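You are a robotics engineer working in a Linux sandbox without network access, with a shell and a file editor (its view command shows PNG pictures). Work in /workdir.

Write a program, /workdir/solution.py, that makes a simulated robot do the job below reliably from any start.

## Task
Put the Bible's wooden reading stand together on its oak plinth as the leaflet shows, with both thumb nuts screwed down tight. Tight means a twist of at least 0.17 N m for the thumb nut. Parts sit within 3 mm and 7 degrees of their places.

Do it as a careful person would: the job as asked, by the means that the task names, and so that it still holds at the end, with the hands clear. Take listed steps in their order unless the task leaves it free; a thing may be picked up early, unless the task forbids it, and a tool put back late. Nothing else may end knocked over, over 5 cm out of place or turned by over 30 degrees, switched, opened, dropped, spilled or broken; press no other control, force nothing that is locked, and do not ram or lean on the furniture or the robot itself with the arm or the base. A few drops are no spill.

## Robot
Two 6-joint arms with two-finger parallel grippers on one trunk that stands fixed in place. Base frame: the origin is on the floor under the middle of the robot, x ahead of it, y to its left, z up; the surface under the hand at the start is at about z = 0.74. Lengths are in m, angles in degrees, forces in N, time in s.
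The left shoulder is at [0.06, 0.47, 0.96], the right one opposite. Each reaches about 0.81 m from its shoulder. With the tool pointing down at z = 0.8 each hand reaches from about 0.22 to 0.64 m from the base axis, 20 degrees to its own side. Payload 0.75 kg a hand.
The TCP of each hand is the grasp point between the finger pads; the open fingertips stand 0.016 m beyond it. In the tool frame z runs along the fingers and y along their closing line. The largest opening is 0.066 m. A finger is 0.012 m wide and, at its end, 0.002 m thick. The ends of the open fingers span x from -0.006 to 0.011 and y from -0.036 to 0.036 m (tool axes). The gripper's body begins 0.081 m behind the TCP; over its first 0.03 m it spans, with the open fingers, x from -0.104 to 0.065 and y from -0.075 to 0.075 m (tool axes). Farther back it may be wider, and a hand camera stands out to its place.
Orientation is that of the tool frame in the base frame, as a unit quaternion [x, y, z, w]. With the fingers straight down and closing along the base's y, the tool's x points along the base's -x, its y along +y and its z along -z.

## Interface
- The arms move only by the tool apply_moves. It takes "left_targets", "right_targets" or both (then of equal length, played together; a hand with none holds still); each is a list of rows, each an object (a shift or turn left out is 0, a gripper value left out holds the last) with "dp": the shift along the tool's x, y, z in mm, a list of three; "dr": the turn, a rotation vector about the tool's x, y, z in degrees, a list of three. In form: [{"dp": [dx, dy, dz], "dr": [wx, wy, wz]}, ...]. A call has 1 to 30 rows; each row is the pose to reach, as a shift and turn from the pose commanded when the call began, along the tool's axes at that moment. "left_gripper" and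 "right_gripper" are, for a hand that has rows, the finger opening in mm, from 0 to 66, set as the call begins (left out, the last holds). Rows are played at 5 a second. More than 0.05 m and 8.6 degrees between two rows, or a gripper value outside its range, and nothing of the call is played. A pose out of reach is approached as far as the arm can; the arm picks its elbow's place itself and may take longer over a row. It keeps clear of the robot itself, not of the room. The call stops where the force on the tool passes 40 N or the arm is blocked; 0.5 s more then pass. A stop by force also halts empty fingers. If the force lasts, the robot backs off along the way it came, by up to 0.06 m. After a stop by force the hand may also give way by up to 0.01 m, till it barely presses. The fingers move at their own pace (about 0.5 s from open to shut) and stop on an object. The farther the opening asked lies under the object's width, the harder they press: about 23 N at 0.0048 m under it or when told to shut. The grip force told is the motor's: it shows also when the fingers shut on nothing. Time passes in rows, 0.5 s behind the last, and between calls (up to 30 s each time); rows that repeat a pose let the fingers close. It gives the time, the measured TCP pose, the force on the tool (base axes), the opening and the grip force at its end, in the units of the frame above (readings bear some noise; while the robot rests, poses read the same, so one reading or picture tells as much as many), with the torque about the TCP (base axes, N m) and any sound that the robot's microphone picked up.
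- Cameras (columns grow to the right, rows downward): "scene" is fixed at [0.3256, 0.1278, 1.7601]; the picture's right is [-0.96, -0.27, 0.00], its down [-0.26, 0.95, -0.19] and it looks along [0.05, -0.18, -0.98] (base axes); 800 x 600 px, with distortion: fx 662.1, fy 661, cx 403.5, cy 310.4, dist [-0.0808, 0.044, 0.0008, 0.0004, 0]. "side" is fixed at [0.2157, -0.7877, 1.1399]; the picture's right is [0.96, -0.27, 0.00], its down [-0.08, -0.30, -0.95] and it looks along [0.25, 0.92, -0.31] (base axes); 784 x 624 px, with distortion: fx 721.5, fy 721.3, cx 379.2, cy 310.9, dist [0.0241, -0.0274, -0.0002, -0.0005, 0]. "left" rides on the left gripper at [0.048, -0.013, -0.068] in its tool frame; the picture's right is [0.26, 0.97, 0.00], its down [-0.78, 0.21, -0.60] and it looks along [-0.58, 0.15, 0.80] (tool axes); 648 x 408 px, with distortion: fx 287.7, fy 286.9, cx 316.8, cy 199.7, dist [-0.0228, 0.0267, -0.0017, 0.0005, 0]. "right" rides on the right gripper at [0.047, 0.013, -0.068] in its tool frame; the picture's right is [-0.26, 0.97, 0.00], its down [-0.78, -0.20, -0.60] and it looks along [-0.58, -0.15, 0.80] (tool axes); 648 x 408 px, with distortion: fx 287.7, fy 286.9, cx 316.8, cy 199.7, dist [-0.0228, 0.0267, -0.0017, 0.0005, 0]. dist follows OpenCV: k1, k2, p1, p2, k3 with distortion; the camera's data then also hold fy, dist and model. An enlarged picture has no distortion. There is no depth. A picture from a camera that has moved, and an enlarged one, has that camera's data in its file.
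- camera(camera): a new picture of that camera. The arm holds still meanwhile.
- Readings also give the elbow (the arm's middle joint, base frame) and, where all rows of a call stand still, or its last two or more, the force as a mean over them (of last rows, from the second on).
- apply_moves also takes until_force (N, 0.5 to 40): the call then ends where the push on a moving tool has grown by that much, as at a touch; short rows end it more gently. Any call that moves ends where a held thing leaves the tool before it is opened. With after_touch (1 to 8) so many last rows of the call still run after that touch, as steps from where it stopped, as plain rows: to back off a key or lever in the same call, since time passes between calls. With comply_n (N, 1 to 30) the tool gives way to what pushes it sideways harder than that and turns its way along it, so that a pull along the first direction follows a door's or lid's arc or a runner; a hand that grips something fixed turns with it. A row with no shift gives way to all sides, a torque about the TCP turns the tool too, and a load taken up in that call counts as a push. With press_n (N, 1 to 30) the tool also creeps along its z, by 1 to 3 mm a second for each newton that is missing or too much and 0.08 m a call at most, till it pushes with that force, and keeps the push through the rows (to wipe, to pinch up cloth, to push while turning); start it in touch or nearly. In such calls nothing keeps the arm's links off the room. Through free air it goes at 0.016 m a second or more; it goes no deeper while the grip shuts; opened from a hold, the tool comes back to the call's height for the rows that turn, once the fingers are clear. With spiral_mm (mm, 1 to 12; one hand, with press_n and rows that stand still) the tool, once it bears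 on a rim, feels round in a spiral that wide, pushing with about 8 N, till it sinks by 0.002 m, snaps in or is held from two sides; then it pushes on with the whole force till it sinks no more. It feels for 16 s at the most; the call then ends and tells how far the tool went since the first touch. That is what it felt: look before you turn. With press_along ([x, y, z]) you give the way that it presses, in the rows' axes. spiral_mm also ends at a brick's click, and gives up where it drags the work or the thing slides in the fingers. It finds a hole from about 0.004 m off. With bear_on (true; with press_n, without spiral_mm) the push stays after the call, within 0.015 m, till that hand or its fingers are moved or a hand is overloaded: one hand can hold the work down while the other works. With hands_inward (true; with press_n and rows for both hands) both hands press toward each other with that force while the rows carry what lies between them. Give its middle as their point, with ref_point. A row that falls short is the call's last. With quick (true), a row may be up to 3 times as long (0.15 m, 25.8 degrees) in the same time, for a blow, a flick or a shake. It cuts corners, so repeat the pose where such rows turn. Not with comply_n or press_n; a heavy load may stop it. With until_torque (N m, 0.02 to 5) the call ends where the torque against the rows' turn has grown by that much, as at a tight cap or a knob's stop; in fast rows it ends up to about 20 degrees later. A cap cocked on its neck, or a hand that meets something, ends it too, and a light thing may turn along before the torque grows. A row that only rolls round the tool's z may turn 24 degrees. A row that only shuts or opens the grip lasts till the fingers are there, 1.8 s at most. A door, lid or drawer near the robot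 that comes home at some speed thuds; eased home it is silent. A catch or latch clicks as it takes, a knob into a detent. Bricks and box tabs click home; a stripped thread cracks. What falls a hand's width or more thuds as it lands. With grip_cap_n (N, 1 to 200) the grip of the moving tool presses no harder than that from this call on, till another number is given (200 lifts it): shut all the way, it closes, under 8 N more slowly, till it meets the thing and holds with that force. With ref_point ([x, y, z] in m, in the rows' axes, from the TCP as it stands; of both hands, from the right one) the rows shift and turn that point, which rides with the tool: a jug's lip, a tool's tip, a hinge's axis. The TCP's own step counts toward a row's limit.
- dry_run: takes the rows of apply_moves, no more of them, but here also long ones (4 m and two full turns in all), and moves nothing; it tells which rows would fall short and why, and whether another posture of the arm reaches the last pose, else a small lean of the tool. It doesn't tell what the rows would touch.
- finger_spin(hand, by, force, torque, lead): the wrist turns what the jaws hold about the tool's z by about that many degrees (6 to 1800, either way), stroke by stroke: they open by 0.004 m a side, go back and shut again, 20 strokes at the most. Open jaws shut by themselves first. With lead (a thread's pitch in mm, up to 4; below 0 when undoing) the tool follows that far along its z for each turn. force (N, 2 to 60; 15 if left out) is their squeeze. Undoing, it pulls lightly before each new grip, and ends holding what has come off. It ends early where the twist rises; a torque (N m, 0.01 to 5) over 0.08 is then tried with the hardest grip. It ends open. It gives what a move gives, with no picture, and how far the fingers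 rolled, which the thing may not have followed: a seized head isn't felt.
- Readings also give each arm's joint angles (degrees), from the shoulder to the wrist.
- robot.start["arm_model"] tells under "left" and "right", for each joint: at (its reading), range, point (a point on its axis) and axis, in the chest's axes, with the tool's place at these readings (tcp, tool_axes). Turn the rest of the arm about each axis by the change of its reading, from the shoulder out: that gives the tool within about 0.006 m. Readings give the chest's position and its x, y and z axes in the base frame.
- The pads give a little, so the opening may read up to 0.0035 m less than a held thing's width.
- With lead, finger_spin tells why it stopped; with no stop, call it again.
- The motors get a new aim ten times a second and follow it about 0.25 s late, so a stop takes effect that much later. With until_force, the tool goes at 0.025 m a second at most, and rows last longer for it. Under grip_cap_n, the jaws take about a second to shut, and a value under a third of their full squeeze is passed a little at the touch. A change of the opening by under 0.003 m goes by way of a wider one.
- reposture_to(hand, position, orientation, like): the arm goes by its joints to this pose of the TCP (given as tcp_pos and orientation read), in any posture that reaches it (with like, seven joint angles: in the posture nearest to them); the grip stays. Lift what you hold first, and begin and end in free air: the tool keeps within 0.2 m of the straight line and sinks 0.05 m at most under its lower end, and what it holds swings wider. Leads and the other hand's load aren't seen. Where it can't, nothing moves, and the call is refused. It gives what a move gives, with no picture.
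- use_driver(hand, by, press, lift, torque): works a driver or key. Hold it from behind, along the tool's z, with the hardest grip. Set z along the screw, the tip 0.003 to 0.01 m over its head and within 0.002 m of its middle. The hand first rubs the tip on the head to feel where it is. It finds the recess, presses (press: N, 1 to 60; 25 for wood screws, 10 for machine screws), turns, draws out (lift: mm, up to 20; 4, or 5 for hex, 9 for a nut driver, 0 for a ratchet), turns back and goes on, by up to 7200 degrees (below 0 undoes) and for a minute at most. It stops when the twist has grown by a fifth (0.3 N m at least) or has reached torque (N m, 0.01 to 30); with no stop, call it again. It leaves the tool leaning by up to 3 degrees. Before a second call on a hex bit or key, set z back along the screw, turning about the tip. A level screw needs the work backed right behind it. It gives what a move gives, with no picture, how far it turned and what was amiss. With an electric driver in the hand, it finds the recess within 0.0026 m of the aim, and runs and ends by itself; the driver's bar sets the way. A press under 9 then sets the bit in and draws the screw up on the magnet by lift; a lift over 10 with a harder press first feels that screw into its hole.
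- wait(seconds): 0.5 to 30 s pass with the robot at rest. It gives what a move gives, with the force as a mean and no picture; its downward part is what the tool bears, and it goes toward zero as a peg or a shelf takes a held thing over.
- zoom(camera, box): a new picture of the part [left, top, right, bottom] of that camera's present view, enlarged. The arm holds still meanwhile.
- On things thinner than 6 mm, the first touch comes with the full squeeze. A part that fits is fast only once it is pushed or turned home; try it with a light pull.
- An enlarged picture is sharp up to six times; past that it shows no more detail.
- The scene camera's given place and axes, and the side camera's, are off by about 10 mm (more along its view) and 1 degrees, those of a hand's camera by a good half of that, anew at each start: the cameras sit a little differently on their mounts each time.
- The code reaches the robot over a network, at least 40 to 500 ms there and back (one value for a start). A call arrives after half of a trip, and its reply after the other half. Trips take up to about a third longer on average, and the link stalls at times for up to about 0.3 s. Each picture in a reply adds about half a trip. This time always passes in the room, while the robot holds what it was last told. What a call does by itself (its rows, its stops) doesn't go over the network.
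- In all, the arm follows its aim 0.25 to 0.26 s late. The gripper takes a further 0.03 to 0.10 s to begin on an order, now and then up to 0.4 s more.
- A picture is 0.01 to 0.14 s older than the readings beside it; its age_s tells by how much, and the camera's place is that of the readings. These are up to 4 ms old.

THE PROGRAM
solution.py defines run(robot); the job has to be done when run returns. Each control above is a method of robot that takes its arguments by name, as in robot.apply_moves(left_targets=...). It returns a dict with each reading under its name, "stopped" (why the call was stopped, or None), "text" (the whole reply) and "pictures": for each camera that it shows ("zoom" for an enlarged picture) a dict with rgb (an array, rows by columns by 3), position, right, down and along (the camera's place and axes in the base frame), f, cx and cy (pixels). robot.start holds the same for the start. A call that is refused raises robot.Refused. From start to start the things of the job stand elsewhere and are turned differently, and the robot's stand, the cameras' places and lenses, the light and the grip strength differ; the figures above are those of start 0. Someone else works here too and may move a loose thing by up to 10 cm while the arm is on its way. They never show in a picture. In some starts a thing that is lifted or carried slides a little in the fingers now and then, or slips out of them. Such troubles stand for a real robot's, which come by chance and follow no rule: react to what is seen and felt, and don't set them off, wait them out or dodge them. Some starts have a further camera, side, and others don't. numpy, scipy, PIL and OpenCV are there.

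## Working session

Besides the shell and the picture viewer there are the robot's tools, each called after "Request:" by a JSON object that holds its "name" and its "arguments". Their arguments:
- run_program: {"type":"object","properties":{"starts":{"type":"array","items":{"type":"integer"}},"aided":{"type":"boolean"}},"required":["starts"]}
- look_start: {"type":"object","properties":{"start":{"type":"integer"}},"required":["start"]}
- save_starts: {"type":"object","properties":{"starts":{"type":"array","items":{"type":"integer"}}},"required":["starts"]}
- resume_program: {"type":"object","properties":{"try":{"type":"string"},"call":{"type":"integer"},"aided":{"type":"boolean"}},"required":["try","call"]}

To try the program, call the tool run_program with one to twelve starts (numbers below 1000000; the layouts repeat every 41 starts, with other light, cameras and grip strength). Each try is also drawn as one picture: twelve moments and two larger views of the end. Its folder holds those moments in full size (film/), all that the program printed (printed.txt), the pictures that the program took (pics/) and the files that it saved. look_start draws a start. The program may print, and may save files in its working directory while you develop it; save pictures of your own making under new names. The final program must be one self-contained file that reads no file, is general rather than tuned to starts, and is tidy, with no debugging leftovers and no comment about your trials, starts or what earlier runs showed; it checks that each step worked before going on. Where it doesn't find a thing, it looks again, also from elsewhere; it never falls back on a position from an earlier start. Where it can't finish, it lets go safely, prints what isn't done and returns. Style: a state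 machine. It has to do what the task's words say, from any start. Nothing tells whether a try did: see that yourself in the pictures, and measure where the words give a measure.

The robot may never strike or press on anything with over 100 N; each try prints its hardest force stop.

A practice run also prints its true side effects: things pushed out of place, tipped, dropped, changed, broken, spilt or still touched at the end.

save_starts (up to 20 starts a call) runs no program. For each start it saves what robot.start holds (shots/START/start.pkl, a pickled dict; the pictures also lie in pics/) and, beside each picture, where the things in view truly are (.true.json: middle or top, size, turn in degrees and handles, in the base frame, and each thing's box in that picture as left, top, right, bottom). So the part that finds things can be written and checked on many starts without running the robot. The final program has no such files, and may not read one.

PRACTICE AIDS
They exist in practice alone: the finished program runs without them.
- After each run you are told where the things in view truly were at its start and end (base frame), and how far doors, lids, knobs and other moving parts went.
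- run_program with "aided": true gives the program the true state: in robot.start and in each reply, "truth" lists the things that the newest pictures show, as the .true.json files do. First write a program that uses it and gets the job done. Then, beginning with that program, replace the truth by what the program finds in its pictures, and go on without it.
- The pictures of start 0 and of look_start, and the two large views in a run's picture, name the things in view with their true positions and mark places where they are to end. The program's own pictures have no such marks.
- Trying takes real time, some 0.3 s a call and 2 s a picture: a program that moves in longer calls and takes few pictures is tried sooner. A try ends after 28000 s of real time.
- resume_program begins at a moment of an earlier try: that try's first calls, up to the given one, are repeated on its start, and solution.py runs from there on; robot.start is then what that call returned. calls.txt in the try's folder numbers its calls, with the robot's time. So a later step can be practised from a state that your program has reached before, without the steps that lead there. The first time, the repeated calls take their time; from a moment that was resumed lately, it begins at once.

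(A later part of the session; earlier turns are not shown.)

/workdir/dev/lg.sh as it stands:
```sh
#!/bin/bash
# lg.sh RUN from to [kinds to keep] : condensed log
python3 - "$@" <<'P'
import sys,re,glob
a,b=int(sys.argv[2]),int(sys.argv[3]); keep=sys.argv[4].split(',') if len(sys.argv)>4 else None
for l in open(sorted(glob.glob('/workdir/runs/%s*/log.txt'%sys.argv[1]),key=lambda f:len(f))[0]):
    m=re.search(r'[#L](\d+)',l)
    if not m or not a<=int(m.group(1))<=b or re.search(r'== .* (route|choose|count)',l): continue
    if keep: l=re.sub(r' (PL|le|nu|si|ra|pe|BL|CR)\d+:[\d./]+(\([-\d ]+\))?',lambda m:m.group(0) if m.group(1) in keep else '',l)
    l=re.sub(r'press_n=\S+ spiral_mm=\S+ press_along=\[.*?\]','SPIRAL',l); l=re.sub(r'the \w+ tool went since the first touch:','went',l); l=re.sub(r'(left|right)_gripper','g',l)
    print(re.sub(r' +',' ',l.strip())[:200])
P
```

```bash
cd /workdir/dev; ./lg.sh 044_start83 205 330 nu | cut -c1-190 | head -150
```

```text
L205 r ok 0.9s nu60:0.79/0.8(17 3 1)
== #205 338s/337s check nu
== #205 338s/338s approach nu l[-3 0 12 t0 c0.0]
#206 341s n2 r [ 386.8 -171.8 827.6] F[ 1 1 -8] o42.5 tz0.08
#207 345s n18 r [ 304.4 -582.9 1032.3] F[ 8 -3 2] o42.5 tz-0.02
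#208 346s n2 r [ 301.4 -583.3 1031.2] F[ 8 -3 2] o42.5 tz-0.02
#209 351s n20 l [292.9 89.6 815.4] F[-6 9 3] o41.9 tz-0.05 g=42.0
L210 l ok 1.4s nu60:0.86/1.0(14 4 0)
L211 l ok 2.1s nu60:0.86/1.0(14 4 0)
== #211 351s/348s pick nu
#212 356s n4 l [297.6 89. 778.5] F[-6 10 4] o41.9 tz0.12
L213 l ok 1.8s nu64:0.87/1.0(15 5 0)
#214 358s n2 l [298.3 88.4 766. ] F[-6 9 5] o41.9 tz0.04
#215 360s n2 l [299.4 87.1 763. ] F[-4 7 4] o41.9 tz0.03
#216 361s n2 l [300. 87.3 760.8] F[-5 8 5] o41.9 tz0.06
#217 362s n2 l [300.2 87.2 760.4] F[-4 10 4] o23.8 tz0.04 g=0.0
#218 364s n5 l [299.2 88.3 777.1] F[ 0 0 -9] o23.8 tz0.03
L219 l ok 2.0s nu39:0.89/0.9(14 5 2) HOLD p[ 1.2 -0.2 20.2] r[ -0.04 -178.1 0.04]
== #219 364s/356s lay_down nu
#220 367s n2 l [299.1 88.3 785.4] F[ 2 -3 -8] o23.8 tz-0.02
#221 369s n7 l [323. -36.5 786.7] F[-10 19 2] o23.8 tz-0.01
L222 l ok 1.5s nu39:0.90/1.0(15 4 1) HOLD p[ 1.1 -0.2 20.5] r[ -0.05 -178.37 -0.06]
#223 371s n3 l [324.2 -37.6 766.5] F[-2 4 4] o23.8 tz-0.02
#224 372s n2 l [326.1 -37. 762.9] F[-3 6 3] o23.8 tz-0.06
#225 373s n2 l [326.1 -36.1 760.3] F[-2 4 6] o23.8 tz0.00
#226 374s n2 l [326.2 -36.4 760.2] F[-5 10 8] o23.8 tz-0.02
#227 376s n2 l [326.3 -36.4 760.3] F[-8 17 5] o23.8 tz-0.06
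#228 377s n2 l [326.6 -36.2 760.3] F[ 4 -6 0] o41.8 tz0.01 g=42.0
#229 379s n7 l [327.2 -34.9 805. ] F[ 0 -1 -8] o41.8 tz-0.02
L230 l ok 1.5s nu59:0.87/1.0(15 4 0)
== #230 379s/368s make_way nu
== #230 379s/369s approach nu r[-3 0 12 t0 c0.0]
#231 387s n26 l [ 312. 574.4 1030.5] F[10 3 2] o41.8 tz0.03
#232 392s n23 r [320.7 -31.8 815.4] F[-4 -7 3] o42.5 tz0.06 g=42.0
L233 r ok 1.3s nu59:0.86/1.0(15 4 1)
L234 r ok 1.8s nu60:0.87/1.0(14 4 1)
== #234 392s/379s pick nu
#235 398s n4 r [324.9 -35.9 778.2] F[0 0 4] o42.5 tz0.01
L236 r ok 1.4s nu61:0.83/1.0(14 4 1)
#237 400s n2 r [325.8 -35.8 765.4] F[-5 -8 5] o42.5 tz-0.04
#238 401s n2 r [325.9 -35.6 761.5] F[ -7 -10 4] o42.5 tz0.07
#239 402s n2 r [326.8 -34.3 759.5] F[ -7 -11 4] o42.5 tz0.09
#240 403s n2 r [327.1 -32.3 759.7] F[-4 -7 3] o23.9 tz0.05 g=0.0
#241 405s n5 r [326.6 -32.4 775.9] F[ 2 3 -8] o23.9 tz-0.04
L242 r ok 2.0s nu38:0.74/1.0(15 5 1) HOLD p[ 1. 0.4 20.8] r[ 0.05 -178.58 1.39]
== #242 405s/387s insert nu
#243 408s n2 r [326.2 -32.6 784.4] F[ 1 2 -8] o23.9 tz-0.04
#244 410s n16 r [ 379.6 -148. 830.5] F[-8 -8 1] o0.0 tz0.09 stopped in row 8 (right hand): the held thing left the tool
!! #244 TROUBLE the thumb nut has left the right hand
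== #244 410s/391s recover nu
#245 411s n2 r [ 379.8 -147.7 830.6] F[-8 -7 1] o0.0 tz0.11
#246 412s n2 r [ 379.9 -147.7 830.6] F[-1 -1 2] o41.8 tz-0.02 g=42.0
#247 414s n7 r [ 379.7 -147.7 874.5] F[ 1 1 -8] o41.8 tz0.05
#248 419s n18 r [ 298.9 -583. 1032. ] F[ 7 -3 0] o41.8 tz0.01
== #248 419s/395s trace nu
== #248 419s/395s search nu
L250 S ok 1.4s nu53:0.91/0.9(17 3 1)
L251 S ok 2.3s
L252 S ok 3.4s
== #254 419s/413s make_way nu
== #254 419s/413s approach nu r[0 0 5 t180 c1.0]
#255 434s n21 r [ 370.2 -119.3 813. ] F[-7 -8 3] o41.8 tz-0.06 g=42.0
L256 r ok 1.5s nu62:0.82/1.0(16 3 1)
L257 r ok 2.6s nu62:0.82/1.0(16 3 1)
== #257 434s/423s pick nu
#258 439s n4 r [ 370.2 -118.1 776.7] F[ 1 -1 5] o41.8 tz-0.09
L259 r ok 1.3s nu66:0.81/1.0(17 3 1)
#260 441s n2 r [ 370. -118.1 762.9] F[ 0 -1 4] o41.8 tz-0.05
#261 442s n2 r [ 370.9 -117.4 759.6] F[1 1 4] o41.8 tz-0.08
#262 443s n2 r [ 371. -117.1 757.6] F[1 1 4] o41.8 tz-0.06
#263 444s n2 r [ 371.2 -117.5 757.2] F[-1 -2 6] o23.2 tz-0.07 g=0.0
#264 446s n5 r [ 370.4 -119.2 774.1] F[ 6 8 -7] o23.2 tz-0.04
L265 r ok 1.2s nu46:0.66/1.0(16 4 1) HOLD p[-3.4 0.1 -3.6] r[-0.13 -0.09 0. ]
== #265 446s/431s lay_down nu
#266 448s n4 r [ 370.2 -119.6 812. ] F[ 1 1 -8] o23.2 tz-0.07
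#267 450s n7 r [338.9 -95.3 787.4] F[2 1 4] o23.2 tz-0.09
#268 452s n2 r [338.2 -95.8 778.3] F[0 0 3] o23.2 tz-0.02
L269 r ok 1.0s nu46:0.66/0.9(16 3 -1) HOLD p[-3.1 0.1 -4.2] r[-0.26 -0.42 0. ]
#270 453s n3 r [337. -95. 765.4] F[-5 -8 4] o23.2 tz0.06
#271 454s n2 r [337.2 -95.1 761.3] F[-6 -8 5] o23.2 tz0.04
#272 456s n2 r [337.6 -94.7 759.2] F[-5 -8 4] o23.2 tz0.07
#273 457s n2 r [337.9 -93.6 757.3] F[-3 -3 6] o23.2 tz0.06
#274 458s n2 r [338.4 -93.1 757.2] F[-5 -6 8] o23.2 tz0.07
#275 459s n2 r [338.9 -92.6 757. ] F[ -7 -10 5] o23.2 tz0.07
#276 460s n2 r [339.4 -92.2 756.9] F[ 0 -1 3] o42.3 tz-0.05 g=42.0
#277 462s n7 r [340.6 -92.1 805.5] F[ 1 1 -7] o42.3 tz0.10
L278 r ok 1.2s nu62:0.64/0.8(16 3 1)
== #278 462s/443s make_way nu
== #278 462s/444s approach nu r[0 0 5 t180 c1.0]
#279 468s n15 r [344.2 -91.9 816.2] F[ 1 2 -7] o42.3 tz0.00 g=42.0
L280 r ok 2.4s nu41:0.82/0.9(17 2 1) nu61:0.87/1.0(16 4 1)
L281 r ok 3.5s nu41:0.83/0.9(17 2 1) nu60:0.87/1.0(16 4 1)
== #281 468s/454s pick nu
#282 475s n5 r [345.1 -91.7 778.6] F[1 1 5] o42.3 tz0.04
L283 r ok 1.9s nu65:0.80/1.0(16 3 1)
#284 478s n3 r [343.8 -91.7 763.4] F[ 0 -1 5] o42.3 tz0.04
#285 479s n2 r [343.4 -92.4 760.1] F[-2 -3 5] o42.3 tz0.05
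#286 480s n2 r [342.7 -92.7 756. ] F[-4 -6 4] o42.3 tz0.05
#287 482s n2 r [342.5 -92.5 756. ] F[-1 -3 5] o23.2 tz-0.06 g=0.0
#288 483s n5 r [342.4 -92.3 773.3] F[ 1 1 -9] o23.2 tz0.09
L289 r ok 1.6s nu43:0.62/1.0(16 3 -0) HOLD p[-2.1 -0. -3.1] r[-0.57 0.36 -0.01]
== #289 483s/462s lay_down nu
#290 486s n2 r [341.8 -92. 782. ] F[ 0 1 -9] o23.2 tz0.04
#291 490s n19 r [337.6 -95.5 786.4] F[ 4 7 -8] o23.2 tz-0.04
#292 491s n2 r [337.9 -94.6 777.1] F[-2 -4 4] o23.2 tz-0.07
L293 r ok 1.1s nu42:0.65/1.0(17 3 -1) HOLD p[-1.9 0.1 -3.4] r[-0.55 0.1 -0.02]
#294 493s n3 r [338.1 -93.3 767.1] F[1 1 4] o23.2 tz0.04
#295 494s n2 r [338. -95.6 760.9] F[0 0 3] o23.2 tz-0.03
#296 496s n2 r [338.3 -96.1 757.5] F[-6 -8 4] o23.2 tz0.06
#297 497s n2 r [338.3 -95.8 756.4] F[-6 -8 6] o23.2 tz0.06
#298 498s n2 r [339.2 -95. 756. ] F[-6 -7 10] o23.2 tz0.01
#299 499s n2 r [339.6 -94.7 756. ] F[-6 -7 6] o23.2 tz-0.10
#300 500s n2 r [340.1 -94.4 756.1] F[-3 -2 4] o42.3 tz-0.08 g=42.0
#301 502s n7 r [339.5 -94.8 804.1] F[ 0 1 -8] o42.3 tz0.05
L302 r ok 1.2s nu62:0.65/0.8(16 3 1)
== #302 502s/476s make_way nu
== #302 502s/477s approach nu r[0 0 5 t180 c1.0]
#303 506s n11 r [341.7 -92.6 815.1] F[ 0 0 -7] o42.3 tz0.06 g=42.0
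L304 r ok 1.3s nu62:0.75/1.0(16 4 1)
L305 r ok 2.0s nu61:0.78/1.0(16 3 1)
== #305 506s/483s pick nu
#306 512s n5 r [341.9 -92.9 778.9] F[1 1 4] o42.3 tz0.00
L307 r ok 1.2s nu65:0.73/1.0(16 3 1)
#308 514s n3 r [340.8 -94.2 763.4] F[-6 -8 4] o42.3 tz0.05
#309 515s n2 r [341. -93.3 760.2] F[-5 -7 4] o42.3 tz0.10
#310 516s n2 r [341. -92.9 756.4] F[-4 -8 4] o42.3 tz0.09
#311 517s n2 r [341.6 -91.5 756.3] F[-2 -5 5] o23.2 tz0.03 g=0.0
#312 519s n5 r [341.9 -90.7 773.8] F[ 3 3 -9] o23.2 tz0.08
L313 r ok 1.1s nu45:0.68/1.0(16 3 1) HOLD p[-2.9 0. -3.3] r[-0.33 -0.15 0.01]
== #313 519s/490s lay_down nu
#314 521s n2 r [341.4 -91. 782.4] F[ 3 4 -8] o23.2 tz0.02
#315 524s n13 r [337.3 -94.5 784.8] F[ 6 8 -7] o23.2 tz-0.05
#316 526s n2 r [337.4 -94.4 777.1] F[ 0 -1 4] o23.2 tz0.02
L317 r ok 0.8s nu45:0.65/1.0(16 2 1) HOLD p[-2.8 0.1 -3.6] r[-0.37 -0.13 0. ]
#318 527s n3 r [337.4 -94.3 764.6] F[-1 -1 5] o23.2 tz0.03
#319 528s n2 r [337. -94.7 760. ] F[-1 0 4] o23.2 tz0.08
#320 530s n2 r [337.2 -94.8 757. ] F[0 0 4] o23.2 tz0.12
#321 531s n2 r [337.4 -94.7 756.5] F[-3 -4 9] o23.2 tz0.00
#322 532s n2 r [337.8 -94.2 756.5] F[-4 -4 14] o23.2 tz0.02
#323 533s n2 r [337.7 -94.2 756.5] F[3 5 6] o23.2 tz0.04
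#324 535s n2 r [337.9 -94.2 756.5] F[-2 -4 0] o42.3 tz-0.05 g=42.0
#325 537s n7 r [337.9 -93.5 805.7] F[ 1 1 -8] o42.3 tz0.05
L326 r ok 1.1s nu62:0.65/0.9(16 3 1)
== #326 537s/501s make_way nu
== #326 537s/502s approach nu r[0 0 5 t180 c1.0]
#327 542s n15 r [342. -92.4 814.9] F[ 3 4 -7] o42.3 tz0.03 g=42.0
L328 r ok 1.7s nu43:0.83/0.9(18 3 1) nu60:0.88/1.0(15 4 1)
L329 r ok 2.6s nu44:0.82/0.9(18 3 1) nu60:0.86/1.0(15 4 1)
== #329 542s/509s pick nu
#330 548s n5 r [342.6 -93.8 778.4] F[1 2 4] o42.3 tz-0.05
```

```bash
cd /workdir; cat src/h_plan.py
```

```text
# ---------------------------------------------------------------- planning

FINE, NEAR, ROOMY = 3 * MM, 8 * MM, 20 * MM
STAND_FRONT, STAND_TOP = 0.17, 0.835  # the robot's own stand
# One way to have a part in a hand; the tool's pose in the part's frame is way @ grasp.pose.
Hold = namedtuple("Hold", "cost arm grasp way")
# A hold, and what follows it: the goal's pose for the part, or the part's pose in the air and the next hold.
Plan = namedtuple("Plan", "cost hold pose taker")


def hand_points(opening):
    return np.vstack([finger_shape(opening).skin(6 * MM), PALM.skin(12 * MM)])


class Room:
    """The height of all that a hand has to keep clear of, with three widths of margin."""

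    def __init__(self, world, without=(), hands=()):
        things = [thing for thing in world.things
                  if thing not in without and (thing.carrier in hands or not thing.held)]
        self.heights = np.maximum(world.clutter.heights, world.relief(things))
        self.heights[CELL_PLACES[..., 0] < STAND_FRONT] = STAND_TOP - TABLE
        self.floor = world.clutter.floor
        for points in (carry(arm.pose, hand_points(arm.opening)) for arm in hands):
            np.maximum.at(self.heights, cells(points), points[:, 2] - TABLE)
        self.tops = {margin: TABLE + grown(self.heights, round(margin / CELL)) for margin in (FINE, NEAR, ROOMY)}

    def gap(self, points, margin):
        return float(np.min(points[:, 2] - self.tops[margin][cells(points)]))

    def clearance(self):
        """How far each cell of the table is from the nearest thing or edge."""
        return distances(~self.floor | (self.heights > 0))

    def roomy(self, pose, points):
        return self.gap(carry(pose, points), ROOMY) > ROOMY

    def crowding(self, pose, opening):
        """A cost for how near an open hand comes to things on its way in to a pose; infinite where it touches."""
        fingers, palm = finger_shape(opening).skin(6 * MM), PALM.skin(12 * MM)
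        for back in (0, 0.02, 0.05):
            there = backed(pose, back)
            if self.gap(carry(there, fingers), FINE) < 1.2 * MM or self.gap(carry(there, palm), NEAR) < NEAR:
                return np.inf
        return float(np.clip(1 - self.gap(carry(pose, palm), ROOMY) / ROOMY, 0, 1.5))


def strain(arm, *poses, least=7 * MM):
    """A cost for how near these poses take an arm to the ends of its joints; infinite beyond them."""
    cost = 0.0
    for pose in poses:
        joints, spare = arm.reach(pose)
        slacks = np.minimum(joints - LOWEST, HIGHEST - joints) * (1, 2.5, 1, 1, 1, 1)
        slack = min(slacks.min(), joints[4] - 8 * DEG)
        if spare < least or slack < 7 * DEG:
            return np.inf
        cost = max(cost, max(0, 35 * MM - spare) / (15 * MM) + max(0, 25 * DEG - slack) / (20 * DEG))
    return cost


def holds(arm, room, kind, pose, grasps=None, facing=None, least=7 * MM):
    """The ways in which an arm can have a part at a pose, the best first.

    Facing is what its camera should see, and least how much of its length it has to have to spare.
    """
    grasps = kind.grasps if grasps is None else grasps
    tools = pose @ np.array(kind.alike)[:, None] @ np.array([grasp.pose for grasp in grasps])
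    wrists = tools[..., :3, 3] - HAND * tools[..., :3, 2]
    near = np.linalg.norm(wrists - arm.shoulder, axis=-1) < UPPER_ARM + FOREARM + 0.02
    found, slant = [], 0.88 if kind.axis is None else 0.6
    for i, k in np.argwhere(near & (tools[..., 2, 2] < -0.4) & (np.abs(tools[..., 2, 1]) < slant)):
        tool, grasp = tools[i, k], grasps[k]
        cost = strain(arm, tool, raised(tool, kind.joint.entry + 0.025), backed(tool, 0.06), least=least)
        if cost < np.inf:
            cost += room.crowding(tool, grasp.opening) + grasp.cost + 3 * abs(tool[2, 1]) + 1 + tool[2, 2]
        if facing is not None:
            cost += 0.6 * (1 + tool[:3, 0] @ (facing - tool[:3, 3]) / max(0.08, length(facing - tool[:3, 3])))
        if cost < np.inf:
            found.append(Hold(cost, arm, grasp, kind.alike[i]))
    return sorted(found, key=lambda hold: hold.cost)


def first_holds(world, part, without=()):
    """The hold that a part is in, or those in which it can be taken; cramped ones where there are no others."""
    if part.held:
        return [Hold(0.0, part.carrier, part.carrier.grasp.moved_to(inverse(part.local)), np.eye(4))]
    world.clutter.heights[footprint(part.points(), 10 * MM)] = 0
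    room = Room(world, without=[part, *without])
    for grasps in (part.kind.grasps, part.kind.cramped_grasps):
        found = [hold for arm in world.arms for hold in holds(arm, room, part.kind, part.pose, grasps)]
        if found:
            break
    return sorted(found, key=lambda hold: hold.cost)


def least_cost(options, otherwise=100):
    return min((option.cost for option in options), default=otherwise)


def hands_clear(giver, taker):
    """Whether two holds on one part leave both hands room, also as they open and draw back."""
    relative = inverse(giver.way @ giver.grasp.pose) @ taker.way @ taker.grasp.pose
    if relative[2, 2] > np.cos(35 * DEG) or length(carry(relative, -0.09 * EZ) + 0.09 * EZ) < 0.1:
        return False
    if PALM.distance(carry(relative, PALM.skin(12 * MM))) < 14 * MM:
        return False
    for first, second, placing in ((giver, taker, relative), (taker, giver, inverse(relative))):
        shut = finger_shape(first.grasp.width)
        for opening, back in ((second.grasp.width, 0), (second.grasp.opening, 0), (second.grasp.opening, 0.02)):
            points = carry(backed(placing, back), finger_shape(opening).skin(6 * MM))
            if shut.distance(points) < 4 * MM or PALM.distance(points) < 12 * MM:
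                return False
    return True


def meeting(room, kind, giver, taker):
    """A cost and a pose for a part in the air at which both hands can have it."""
    tools = {hold.arm.side: hold.way @ hold.grasp.pose for hold in (giver, taker)}
    leftward = unit(tools[-1][:3, 2] - tools[1][:3, 2])
    up = -tools[1][:3, 2] - tools[-1][:3, 2]
    up = unit(up) if length(up) > 0.1 else across(leftward)[0]
    local = frame(np.array([np.cross(leftward, up), leftward, up]).T, (tools[1][:3, 3] + tools[-1][:3, 3]) / 2)
    points = np.vstack([kind.shape.skin(8 * MM)] + [carry(backed(tool, back), hand_points(WIDE))
                                                    for tool in tools.values() for back in (0, 0.045, 0.09)])
    options = itertools.product((0, 25, -25, 50, -50, 80, -80, 120, -120, 180), (0, 20, -20), (0, 20, -20),
                                (0.4, 0.34, 0.28), (0.88, 0.93, 0.98, 1.03))
    rated = sorted((abs(pitch) / 50 + (abs(yaw) + abs(bank)) / 40 + 6 * (0.4 - x) + 6 * (z - 0.88),
                    pitch, yaw, bank, x, z) for pitch, yaw, bank, x, z in options)
    best = np.inf, None
    for cost, pitch, yaw, bank, x, z in rated[:400]:
        if cost >= best[0]:
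            break
        pose = frame(about_z(yaw * DEG) @ about_y(-pitch * DEG) @ turn(EX * bank * DEG), (x, 0, z)) @ inverse(local)
        for hold in (giver, taker):
            tool = pose @ tools[hold.arm.side]
            cost += strain(hold.arm, tool, backed(tool, 0.1)) if cost < best[0] else 0
        if cost < best[0] and room.roomy(pose, points):
            best = cost, pose
    return best


class Router:
    """Plans how a part gets from one of several holds to its goal, through the other hand where need be."""

    def __init__(self, world, thing, goal):
        self.world, self.kind, self.goal = world, thing.kind, goal
        self.room, self.held = Room(world, without=[thing]), thing.held
        self.facing = world.all(plinth_kind)[0].pose[:3, 3]

    def endings(self, arm, grasps, drop=0.0):
        """For each grasp, the best hold with which the arm can put the part at the goal, or this little over it."""
        if self.kind is nut_kind:
            grasps = [grasp for grasp in grasps if grasp.pose[2, 2] < -np.cos(10 * DEG)]
        goal = raised(self.goal, drop)
        found = holds(arm, self.room, self.kind, goal, grasps, self.facing, 22 * MM) if grasps else []
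        return {hold.grasp: hold for hold in reversed(found)}

    def direct(self, starts):
        plans = []
        for arm in self.world.arms:
            grasps = list(dict.fromkeys(hold.grasp for hold in starts if hold.arm is arm))
            ends = self.endings(arm, grasps, 3 * MM * self.held)
            plans += [Plan(hold.cost + ends[hold.grasp].cost, hold, ends[hold.grasp].way, None)
                      for hold in starts if hold.arm is arm and hold.grasp in ends]
        return min(plans, key=lambda plan: plan.cost, default=None)

    def passing(self, starts, takers, budget=6000):
        """The cheapest way from one of the starts to one of the takers, whose cost is that of all that follows."""
        starts = list({(hold.arm, hold.grasp): hold for hold in reversed(starts)}.values())
        pairs = sorted(((start, taker) for start in starts for taker in takers if taker.arm is not start.arm),
                       key=lambda pair: pair[0].cost + pair[1].cost)
        best = Plan(np.inf, None, None, None)
        for start, taker in pairs[:budget]:
            if start.cost + taker.cost + 1 >= best.cost:
                break
            giver = start._replace(way=np.eye(4))
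            for way in self.kind.alike[::max(1, len(self.kind.alike) // 16) | 1]:
                if hands_clear(giver, taker._replace(way=way)):
                    cost, pose = meeting(self.room, self.kind, giver, taker._replace(way=way))
                    if start.cost + taker.cost + cost < best.cost:
                        best = Plan(start.cost + taker.cost + cost, start, pose, taker._replace(way=way))
                    if cost < 1:
                        break
        return best if best.hold else None

    def plan(self, starts, passes=2):
        direct = self.direct(starts)
        if not passes or (direct and direct.cost < starts[0].cost + 6):
            return direct
        ends = sorted((hold for arm in self.world.arms for hold in self.endings(arm, self.kind.grasps).values()),
                      key=lambda hold: hold.cost)
        single = self.passing(starts, ends)
        if direct and (not single or direct.cost < single.cost + 3):
            return direct
        if single or passes < 2:
            return single
        middles = [Hold(grasp.cost, arm, grasp, np.eye(4)) for arm in self.world.arms
                   for grasp in sorted(self.kind.grasps, key=lambda grasp: grasp.cost)[::3]]
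        onward = (self.passing([middle], ends, 12) for middle in middles)
        return self.passing(starts, [plan.hold._replace(cost=plan.cost) for plan in onward if plan])


def resting_place(world, thing, starts, keep_free):
    """A plan and a free place on the table to lay a part down at; at worst it is set down as it is."""
    nearest = max(thing.kind.rests, key=lambda rest: rest[2, :3] @ thing.pose[2, :3])
    for rest in [nut_kind.rests[0]] * (thing.kind is nut_kind) + [nearest]:
        plan, spot = free_spot(world, thing, rest, starts, keep_free)
        if plan:
            return plan, spot
    if not thing.held:
        return None, None
    fingers = carry(thing.carrier.pose, hand_points(thing.carrier.grasp.opening))
    lowest = min(thing.points()[:, 2].min(), fingers[:, 2].min() - FINE)
    return free_spot(world, thing, frame(thing.pose[:3, :3], EZ * (thing.pose[2, 3] - lowest)), starts, keep_free)


def free_spot(world, thing, rest, starts, keep_free):
    """A plan and a place, handy for the right arm, at which a part can rest in this way."""
    room = Room(world, without=[thing])
    clearance = np.minimum(room.clearance(), distances(keep_free) + 12 * MM) * ~keep_free
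    places = CELL_PLACES[90:280:8, 140:560:8].reshape(-1, 2)
    options = []
    for arm in {hold.arm for hold in starts}:
        ranges = [np.linalg.norm(places - each.shoulder[:2], axis=1) for each in (world.right, arm)]
        costs = (40 * np.maximum(ranges[0] - 0.5, 0) + 40 * np.maximum(0.33 - ranges[0], 0)
                 + 20 * np.maximum(ranges[1] - 0.54, 0) + 2 * np.linalg.norm(places - thing.pose[:2, 3], axis=1))
        for yaw in np.arange(0, 180, 30) * DEG if thing.kind is not nut_kind else [0]:
            outline = carry(spin(EZ, yaw) @ rest, thing.shape.skin(12 * MM))[:, None, :2]
            spare = clearance[cells(places + outline)].min(1)
            marks = np.where(spare > 10 * MM, costs + 150 * np.maximum(0.028 - spare, 0), np.inf)
            options += [(marks[k], arm, flat_pose(*places[k], TABLE, yaw) @ rest)
                        for k in np.argsort(marks)[:24:3] if marks[k] < np.inf]
    plain = [grasp for grasp in thing.kind.grasps if grasp.cost < 0.8 and thing.kind is not side_kind]
    best = np.inf, None, None
    for cost, arm, pose in sorted(options, key=lambda option: option[0]):
        if cost >= best[0] - starts[0].cost:
            break
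        cost += least_cost(holds(world.right, room, thing.kind, pose, plain), 6) if plain else 0
        mine = [hold for hold in starts if hold.arm is arm]
        ends = holds(arm, room, thing.kind, raised(pose, 2 * MM), list(dict.fromkeys(hold.grasp for hold in mine))[:24])
        ends = {hold.grasp: hold for hold in reversed(ends)}
        for hold in mine:
            if hold.grasp in ends and cost + hold.cost + ends[hold.grasp].cost < best[0]:
                total = cost + hold.cost + ends[hold.grasp].cost
                best = total, Plan(total, hold, ends[hold.grasp].way, None), pose
    return best[1:]


def stretch(arm, plinth):
    """How far out an arm has to work, fingers down, on a plinth at this pose."""
    spots = [(x, y, 0) for x, y in STUDS] + [(x, y + dy, 0) for x, y in SLOTS for dy in (0, 45)]
    return np.linalg.norm(carry(plinth, np.array(spots) * MM)[:, :2] - arm.shoulder[:2], axis=1).max()


def way_of_plinth(world):
    """A hold and the poses by which to slide the plinth into the right arm's reach, and the floor that takes."""
    arm, plinth = world.right, world.all(plinth_kind)[0]
    loose = [thing for thing in world.things if thing.carrier in (None, plinth) and thing.kind in NEEDED]
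    room = Room(world, without=loose)
    clearance = room.clearance()
    outline = plinth.points(10 * MM)
    outline = outline[outline[:, 2] < TABLE + 2 * MM]
    at_start = clearance[cells(outline)].min()

    def swept(corners):
        return np.vstack([np.linspace(a, b, 2 + int(length(b - a) / 0.008)) for a, b in zip(corners, corners[1:])])

    def passable(steps):
        needed = np.minimum(0.02, at_start + 0.2 * np.linalg.norm(steps, axis=1)) - 3 * MM
        return np.all(clearance[cells(outline + steps[:, None])].min(0) > needed)

    moves = [np.array([x, y, 0]) for x in np.arange(-0.28, 0.05, 0.01) for y in np.arange(-0.32, 0.1, 0.01)]
    moves = [move for move in moves if clearance[cells(outline + move)].min() > 0.017]
    costs = [100 * max(0, stretch(arm, shift(*move) @ plinth.pose) - 0.535) + 3 * length(move)
             + 30 * max(0, 0.035 - clearance[cells(outline + move)].min()) for move in moves]
    starts = holds(arm, room, plinth_kind, plinth.pose)
    for k in np.argsort(costs)[:300]:
        for via in (moves[k] / 2, moves[k] * (0.7, 0.2, 0), moves[k] * EX, moves[k] * EY):
            steps = swept([ORIGIN, via, moves[k]])
            if not passable(steps):
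                continue
            poses = [shift(*move) @ plinth.pose for move in (via, moves[k])]
            for hold in starts:
                tools = [shift(*step) @ plinth.pose @ hold.grasp.pose for step in steps[::4]]
                if strain(arm, *tools) + sum(room.crowding(tool, hold.grasp.opening) for tool in tools) < np.inf:
                    floor = footprint((outline + steps[:, None]).reshape(-1, 3), 0.02)
                    return hold, poses, floor | footprint(outline + moves[k], 0.035)
    return None
```

```bash
cd /workdir; cat src/c_parts.py
```

```text
STUDS = [(-102, -58), (102, -58)]
SLOTS = [(-85, 20), (85, 20)]
NOTCHES = [(-29, 42.3), (5, 76.3), (39, 110.3)]
PEG_HOLES = [-42, 42]
ORIGIN = np.zeros(3)


def plinth_shape():
    shape = Shape(OAK)
    shape.box((-120, -80, 0), (120, 80, 19))
    for x, y in SLOTS:
        shape.slot(x, y, 19, 7.0, 40.8)
    for x, y in STUDS:
        shape.turned(np.array([x, y, 0]), EZ, [(19, 2.8), (42, 2.8), (44, 1.8)], BRASS, rings=(44,))
    return shape


def ledge_shape():
    shape = Shape(WALNUT)
    shape.box((-120, -19, 0), (120, 19, 14))
    for x, _ in STUDS:
        shape.ring(np.array([x, 0, 14]), EZ, 4.5, pit=True)
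    for x in PEG_HOLES:
        shape.ring(np.array([x, 0, 14]), EZ, 5.0, pit=True)
    return shape


def nut_shape():
    shape = Shape(BRASS)
    shape.turned(ORIGIN, EZ, [(0, 7.5), (4, 7.5), (4, 12.2), (15, 12.2)], rings=(0, 4, 15))
    for z in (0, 15):
        shape.ring(z * EZ, EZ, 3.0, pit=True)
    return shape


def side_shape():
    shape = Shape(OAK)

    def piece(outline):
        shape.solid([(x, y, z) for x in (-6, 6) for y, z in outline])

    tooth = [(-55, 12), (-55, 33.5)]
    outline = [(40, 12), (40, 0), (-40, 0), (-40, 12)] + tooth
    piece([(y, z) for y in (-40, 40) for z in (0, 13)])
    for y, z in NOTCHES:
        front, back = [(y - 8, z + 9), (y - 5.7, z + 7)], [(y + 5.7, z + 19.5), (y + 8, z + 25)]
        piece(tooth + front + [(y - 5.7, 12)])
        piece([(y - 7, 12), (y - 7, z), (55, z), (55, 12)])
        outline += front + [(y - 5.7, z), (y + 5.7, z)] + back
        tooth = [(y + 5.7, 12)] + back
    horn = [(52, 140), (55, 140), (55, 12)]
    piece(tooth + horn)
    shape.plate(outline + horn, 6)
    return shape


def rail_shape():
    shape = Shape(WALNUT)
    end = [(77, 7.85), (79, 5), (91.5, 5), (93.5, 7.85), (104, 7.85), (106, 6.5)]
    shape.turned(ORIGIN, EX, [(-s, r) for s, r in end[::-1]] + end, rings=(-106, -93.5, -77, 77, 93.5, 106))
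    return shape


def peg_shape():
    shape = Shape(BRASS)
    profile = [(0, 3), (2, 3.9), (12, 3.9), (12, 6.5), (29, 6.5), (34, 4), (45, 4), (49.5, 6.5), (53, 6.5), (58, 3.1)]
    shape.turned(ORIGIN, EZ, profile, rings=(0, 12, 29, 53, 58))
    return shape


def block_shape():
    shape = Shape(WHITE)
    shape.box((-95, -55, 0), (95, 55, 18))
    return shape


def cradle_shape():
    shape = Shape(WHITE)
    shape.box((-60, -72, 0), (60, 72, 4))
    for low, high in ((-60, -48), (48, 60)):
        shape.solid([(x, y, z) for x in (low, high) for y in (-72, 72) for z in (0, 12)])
        for start, end in ((-72, -57), (-39, -9), (9, 39), (57, 72)):
            shape.box((low, start, 4), (high, end, 21))
    return shape


def finger_shape(opening):
    """Both fingers in the tool frame, at an opening in m."""
    return fingers_apart(round(opening / MM * 2) / 2)


@functools.cache
def fingers_apart(millimetres):
    shape = Shape(BLACK)
    for sign in (1, -1):
        def at(x, y, z):
            return x, sign * (y + millimetres / 2), z
        tip = [at(x, y, 16) for x in (8.5, -1.3) for y in (0, 1.6)]
        root = [at(x, y, -24) for x in (16.5, -15.5) for y in (3.8, 19.1)]
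        shape.solid(tip + root)
        shape.solid(root + [at(x, y, z) for x, z in ((20, -35), (-23, -47)) for y in (4, 23)])
        shape.solid([at(x, y, z) for x, z in ((20, -35), (27, -44), (31, -56), (28, -80), (-35, -80), (-23, -47))
                     for y in (5, 25)])
        for a, b in ((tip[0], tip[2]), (tip[0], tip[1]), (tip[1], root[1]), (tip[2], root[2])):
            shape.line(a, b, spacing=1.5 if b in tip else 3)
    return shape


def palm_shape():
    """The gripper's body, camera, housing and wrist in the tool frame."""
    shape = Shape(BLACK)
    for xs, ys, zs in (((-30, 30), (-75, 75), (-110, -78)), ((30, 66), (-26, 26), (-104, -74)),
                       ((-116, -30), (-26, 26), (-142, -81)), ((-30, 30), (-30, 30), (-230, -110))):
        shape.solid([(x, y, z) for x in xs for y in ys for z in zs])
    return shape


def link_shape():
    shape = Shape(BLACK)
    shape.turned(ORIGIN, EZ, [(-45, 45), (345, 45)])
    return shape


def nominal_mount(side):
    """The hand camera's pose in the tool frame; side is 1 for the left hand, -1 for the right."""
    axes = np.array([(0.2559 * side, 0.9667, 0), (-0.7757, 0.2053 * side, -0.5967), (-0.5769, 0.1529 * side, 0.8025)])
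    return rigid(frame(axes.T, (0.0475, -0.0127 * side, -0.0675)))


PLINTH, LEDGE, NUT, SIDE, RAIL, PEG = (
    plinth_shape(), ledge_shape(), nut_shape(), side_shape(), rail_shape(), peg_shape())
BLOCK, CRADLE, PALM, LINK = block_shape(), cradle_shape(), palm_shape(), link_shape()


# ------------------------------------------------------------------ grasps

class Grasp:
    """A pose of the tool in a part's frame, given by where the fingertips' middle goes (mm)."""

    def __init__(self, tips, approach, closing, width, cost, room=9, off_axis=3.5):
        rotation = np.array([np.cross(closing, approach), closing, approach]).T
        self.pose = frame(rotation, (np.asarray(tips, float) - rotation @ (off_axis, 0, 16)) * MM)
        self.width, self.cost = width * MM, cost
        self.opening = min(width + 2 * room, 66) * MM

    def moved_to(self, pose):
        grasp = copy.copy(self)
        grasp.pose, grasp.cost = pose, 0.0
        return grasp

    def narrowed(self):
        grasp = copy.copy(self)
        grasp.opening = min(self.opening, self.width + 8 * MM)
        return grasp


def leaning(degrees, way):
    """The direction that leans from straight down towards a level one."""
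    return np.sin(degrees * DEG) * way - np.cos(degrees * DEG) * EZ


def plinth_grasps():
    return [Grasp((end * 105.7, y, 10), leaning(tilt, EY), sign * EX, 28.7, abs(tilt) / 20 + abs(y) / 40, room=3.5)
            for end in (1, -1) for y in (-2, 20, 42) for tilt in range(-48, 49, 12) for sign in (1, -1)]


def ledge_grasps(places=(0, -20, 20)):
    return [Grasp((x, 0, 5 + abs(tilt) / 18), leaning(tilt, EX), EY, 38, abs(tilt) / 15 + abs(x) / 15, off_axis=0)
            for x in places for tilt in range(-45, 46, 15)]


def nut_grasps():
    upright = [Grasp((0, 0, 4.5), -EZ, EY, 24, 0, off_axis=0)]
    slanted = [Grasp(9.5 * EZ + 4 * leaning(tilt, EX), leaning(tilt, EX), EY, 24, 5.5 - abs(90 - abs(tilt)) / 20)
               for tilt in (-135, -155, 180, 155, 135, -90, 90, -45, -25, 25, 45)]
    return upright + slanted


def side_grasps():
    spots = [(-38, 30), (-15, 32), (-13, 52), (-10, 66), (15, 35), (15, 55), (22, 74), (22, 90),
             (42, 50), (42, 75), (44, 98)]
    grasps = []
    for sign in (1, -1):
        for y, z in spots:
            for tilt in range(-180, 180, 12):
                way = leaning(tilt, EY)
                cost = np.hypot(y - 10, (z - 60) / 2) / 25 + min(abs(tilt), 60) / 60
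                grasps.append(Grasp((0, y, z) + 8 * way, way, sign * EX, 12, cost, room=10))
        for face in (1, -1):
            for tilt in range(-40, 41, 20):
                way = face * np.cos(tilt * DEG) * EX + np.sin(tilt * DEG) * EZ
                tips = (face * (3.5 - abs(tilt) / 14), 32.85, 88 + tilt / 10)
                grasps.append(Grasp(tips, way, sign * EY, 44.3, 4 + abs(tilt) / 20, room=3))
    return clear_of_side(grasps)


def spare_side_grasps():
    """Grasps by the tips of the teeth, and from the foot to the first tooth of a side that lies flat."""
    teeth = ((-39, 42), (-6, 76), (28, 110), (50, 128))
    grasps = [Grasp((0, y, z) + 5 * leaning(tilt, EY), leaning(tilt, EY), sign * EX, 12, 5 + abs(y - 10) / 20)
              for y, z in teeth for tilt in range(-60, 85, 12) for sign in (1, -1)]
    for face, sign, tilt in itertools.product((1, -1), (1, -1), range(-36, 37, 12)):
        way = face * np.cos(tilt * DEG) * EX + np.sin(tilt * DEG) * EY
        tips = (face * (3.5 - abs(tilt) / 14), -36 + tilt / 14, 25.65)
        grasps.append(Grasp(tips, way, sign * EZ, 51.3, 5 + abs(tilt) / 20))
    return clear_of_side(grasps)


def clear_of_side(grasps):
    """Those grasps that keep a side off the gripper's body and camera."""
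    kept, lens = [], nominal_mount(1)[:3, 3] * (1, 0, 1)
    for grasp in grasps:
        points = carry(inverse(grasp.pose), SIDE.skin(6 * MM))
        view = np.linalg.norm(points - lens, axis=1).min()
        grasp.cost += max(0, 45 * MM - view) / (20 * MM)
        if PALM.distance(points) > 7 * MM and view > 25 * MM:
            kept.append(grasp)
    return kept


def rail_grasps(places=(0, -30, 30, -65, 65), depths=(9, 5.5)):
    return [Grasp((x, 0, abs(tilt) / 12 - depth), leaning(tilt, EX), EY, 16,
                  (9 - depth) / 7 + abs(tilt) / 20 + abs(x) / 20, room=8)
            for x in places for tilt in range(-45, 46, 15) for depth in depths]


def peg_grasps():
    """Grasps by the body and by the head. Leaning 30 degrees back, the camera sees the peg end on."""
    def grasp(tilt, height, depth, cost):
        way = leaning(tilt, EX)
        cost += abs(tilt) / 70 + 1.5 * max(0, 1 - abs(tilt + 30) / 30)
        return Grasp(height * EZ + depth * way, way, EY, 12.8, cost, room=8)

    tilts = (0, 20, 35, 48, 58, 75, 90, -20, -35, -48, -58, -75, -90)
    by_body = [grasp(tilt, *spot) for tilt in (*tilts, 53, -42, 110, 130, -110, -130)
               for spot in ((22.5, 6, 0), (21, 3.5, 1))]
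    return by_body + [grasp(tilt, *spot) for tilt in tilts for spot in ((51.5, 5, 2.5), (52, 3, 4))]


def lengthwise_peg_grasps():
    return [Grasp((3, 0, 29), EX, sign * EZ, 58, 4, room=4) for sign in (1, -1)]


def turns(axis, count):
    return [spin(axis, 2 * np.pi * k / count) for k in range(count)]


def lying(axis, degrees, height):
    return shift(z=height * MM) @ spin(axis, degrees * DEG)


class Joint:
    """How a part goes down into its seat; given in mm."""

    AROUND = [(1.8 * np.cos(angle), 1.8 * np.sin(angle)) for angle in np.array([0, 180, 60, 240, 120, 300]) * DEG]

    def __init__(self, entry, home=4.8, play=12, stride=3.5, lag=3, spirals=0, asides=AROUND):
        self.entry = entry * MM  # how far above its place it first meets its counterpart
        self.home = home * MM  # how near to its place it has to sink to count as being in
        self.play = play * MM  # how far aside of its aim it may then be
        self.stride = stride * MM  # the steps in which it is lowered
        self.lag = lag * MM  # how far it stays behind its aim when it has landed on a rim
        self.spirals = spirals  # in how many tries it may be felt in
        self.aims = np.array([(0, 0), (0, 0), *asides]) * MM  # where it is tried, from where its seat is seen


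class Kind:
    """A kind of thing: its grasps, the turns that leave it alike, and the ways it can rest."""

    def __init__(self, name, shape, grasps=(), alike=(np.eye(4),), rests=(np.eye(4),), joint=Joint(0),
                 seen_from_above=False, seats=(), spare_grasps=(), axis=None):
        self.name, self.shape, self.grasps, self.alike, self.rests = name, shape, grasps, alike, rests
        self.cramped_grasps = [grasp.narrowed() for grasp in (*grasps, *spare_grasps)]
        self.joint = joint
        self.axis = axis  # that of a round part
        self.seats = seats  # the kinds that it holds ready, and where
        self.seen_from_above = seen_from_above  # whether it shows past the hand that holds it


plinth_kind = Kind("plinth", PLINTH, plinth_grasps(), seen_from_above=True)
ledge_kind = Kind("ledge bar", LEDGE, ledge_grasps(), turns(EZ, 2), seen_from_above=True,
                  joint=Joint(27, stride=2.5, asides=Joint.AROUND + [(3.6, 0), (-3.6, 0)]),
                  spare_grasps=ledge_grasps((-30, 30, -55, 55, -75, 75, -95, 95)))
nut_kind = Kind("thumb nut", NUT, nut_grasps(), turns(EZ, 12), axis=EZ,
                joint=Joint(4.5, home=2.2, play=3.2, stride=7, lag=9),
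                rests=[lying(EX, tilt, height) @ shift(z=-7.5 * MM)
                       for tilt, height in ((0, 7.5), (180, 7.5), (45, 10.8), (90, 12.2))])
side_kind = Kind("notched side", SIDE, side_grasps(), joint=Joint(12, spirals=2), seen_from_above=True,
                 rests=[lying(EY, way, 6) @ shift(z=-0.06) for way in (90, -90)] + [np.eye(4)],
                 spare_grasps=spare_side_grasps())
rail_kind = Kind("round rail", RAIL, rail_grasps(), [a @ b for a in turns(EX, 24) for b in turns(EZ, 2)],
                 rests=[lying(EX, 0, 8)], seen_from_above=True, axis=EX,
                 joint=Joint(20, home=3, stride=7, lag=3.5, asides=[(2.5, 0), (-2.5, 0), (4.5, 0), (-4.5, 0)]),
                 spare_grasps=rail_grasps((0, -30, 30, -65, 65), [3]) + rail_grasps((-99, 99), (5.5, 3)))
peg_kind = Kind("page peg", PEG, peg_grasps(), turns(EZ, 24), rests=[lying(EY, 90, 6.4) @ shift(z=-0.029)],
                joint=Joint(12, spirals=2), spare_grasps=lengthwise_peg_grasps(), axis=EZ)
block_kind = Kind("parts block", BLOCK, seats=[(side_kind, shift(x * MM, 0, 6 * MM)) for x in (65, 5)]
                  + [(peg_kind, shift(-60 * MM, y * MM, 6 * MM)) for y in (28, -28)])
cradle_kind = Kind("rail cradle", CRADLE, seats=[(rail_kind, shift(0, y * MM, 20 * MM)) for y in (-48, 0, 48)])

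HOLDERS = (plinth_kind, block_kind, cradle_kind)
NEEDED = {plinth_kind: 1, ledge_kind: 1, nut_kind: 2, side_kind: 2, rail_kind: 3, peg_kind: 2}
# The leaflet's steps: what goes where on the plinth.
STEPS = ([(ledge_kind, shift(0, STUDS[0][1] * MM, 19 * MM))]
         + [(nut_kind, shift(x * MM, y * MM, 33 * MM)) for x, y in STUDS]
         + [(side_kind, shift(x * MM, y * MM, 7 * MM)) for x, y in SLOTS]
         + [(rail_kind, shift(0, (SLOTS[0][1] + y) * MM, (z + 12.5) * MM)) for y, z in NOTCHES]
         + [(peg_kind, shift(x * MM, STUDS[0][1] * MM, 21 * MM)) for x in PEG_HOLES])
NUT_TRAVEL = 6.5 * MM
plinth_kind.seats = STEPS + [(kind, raised(seat, NUT_TRAVEL)) for kind, seat in STEPS if kind is nut_kind]
```

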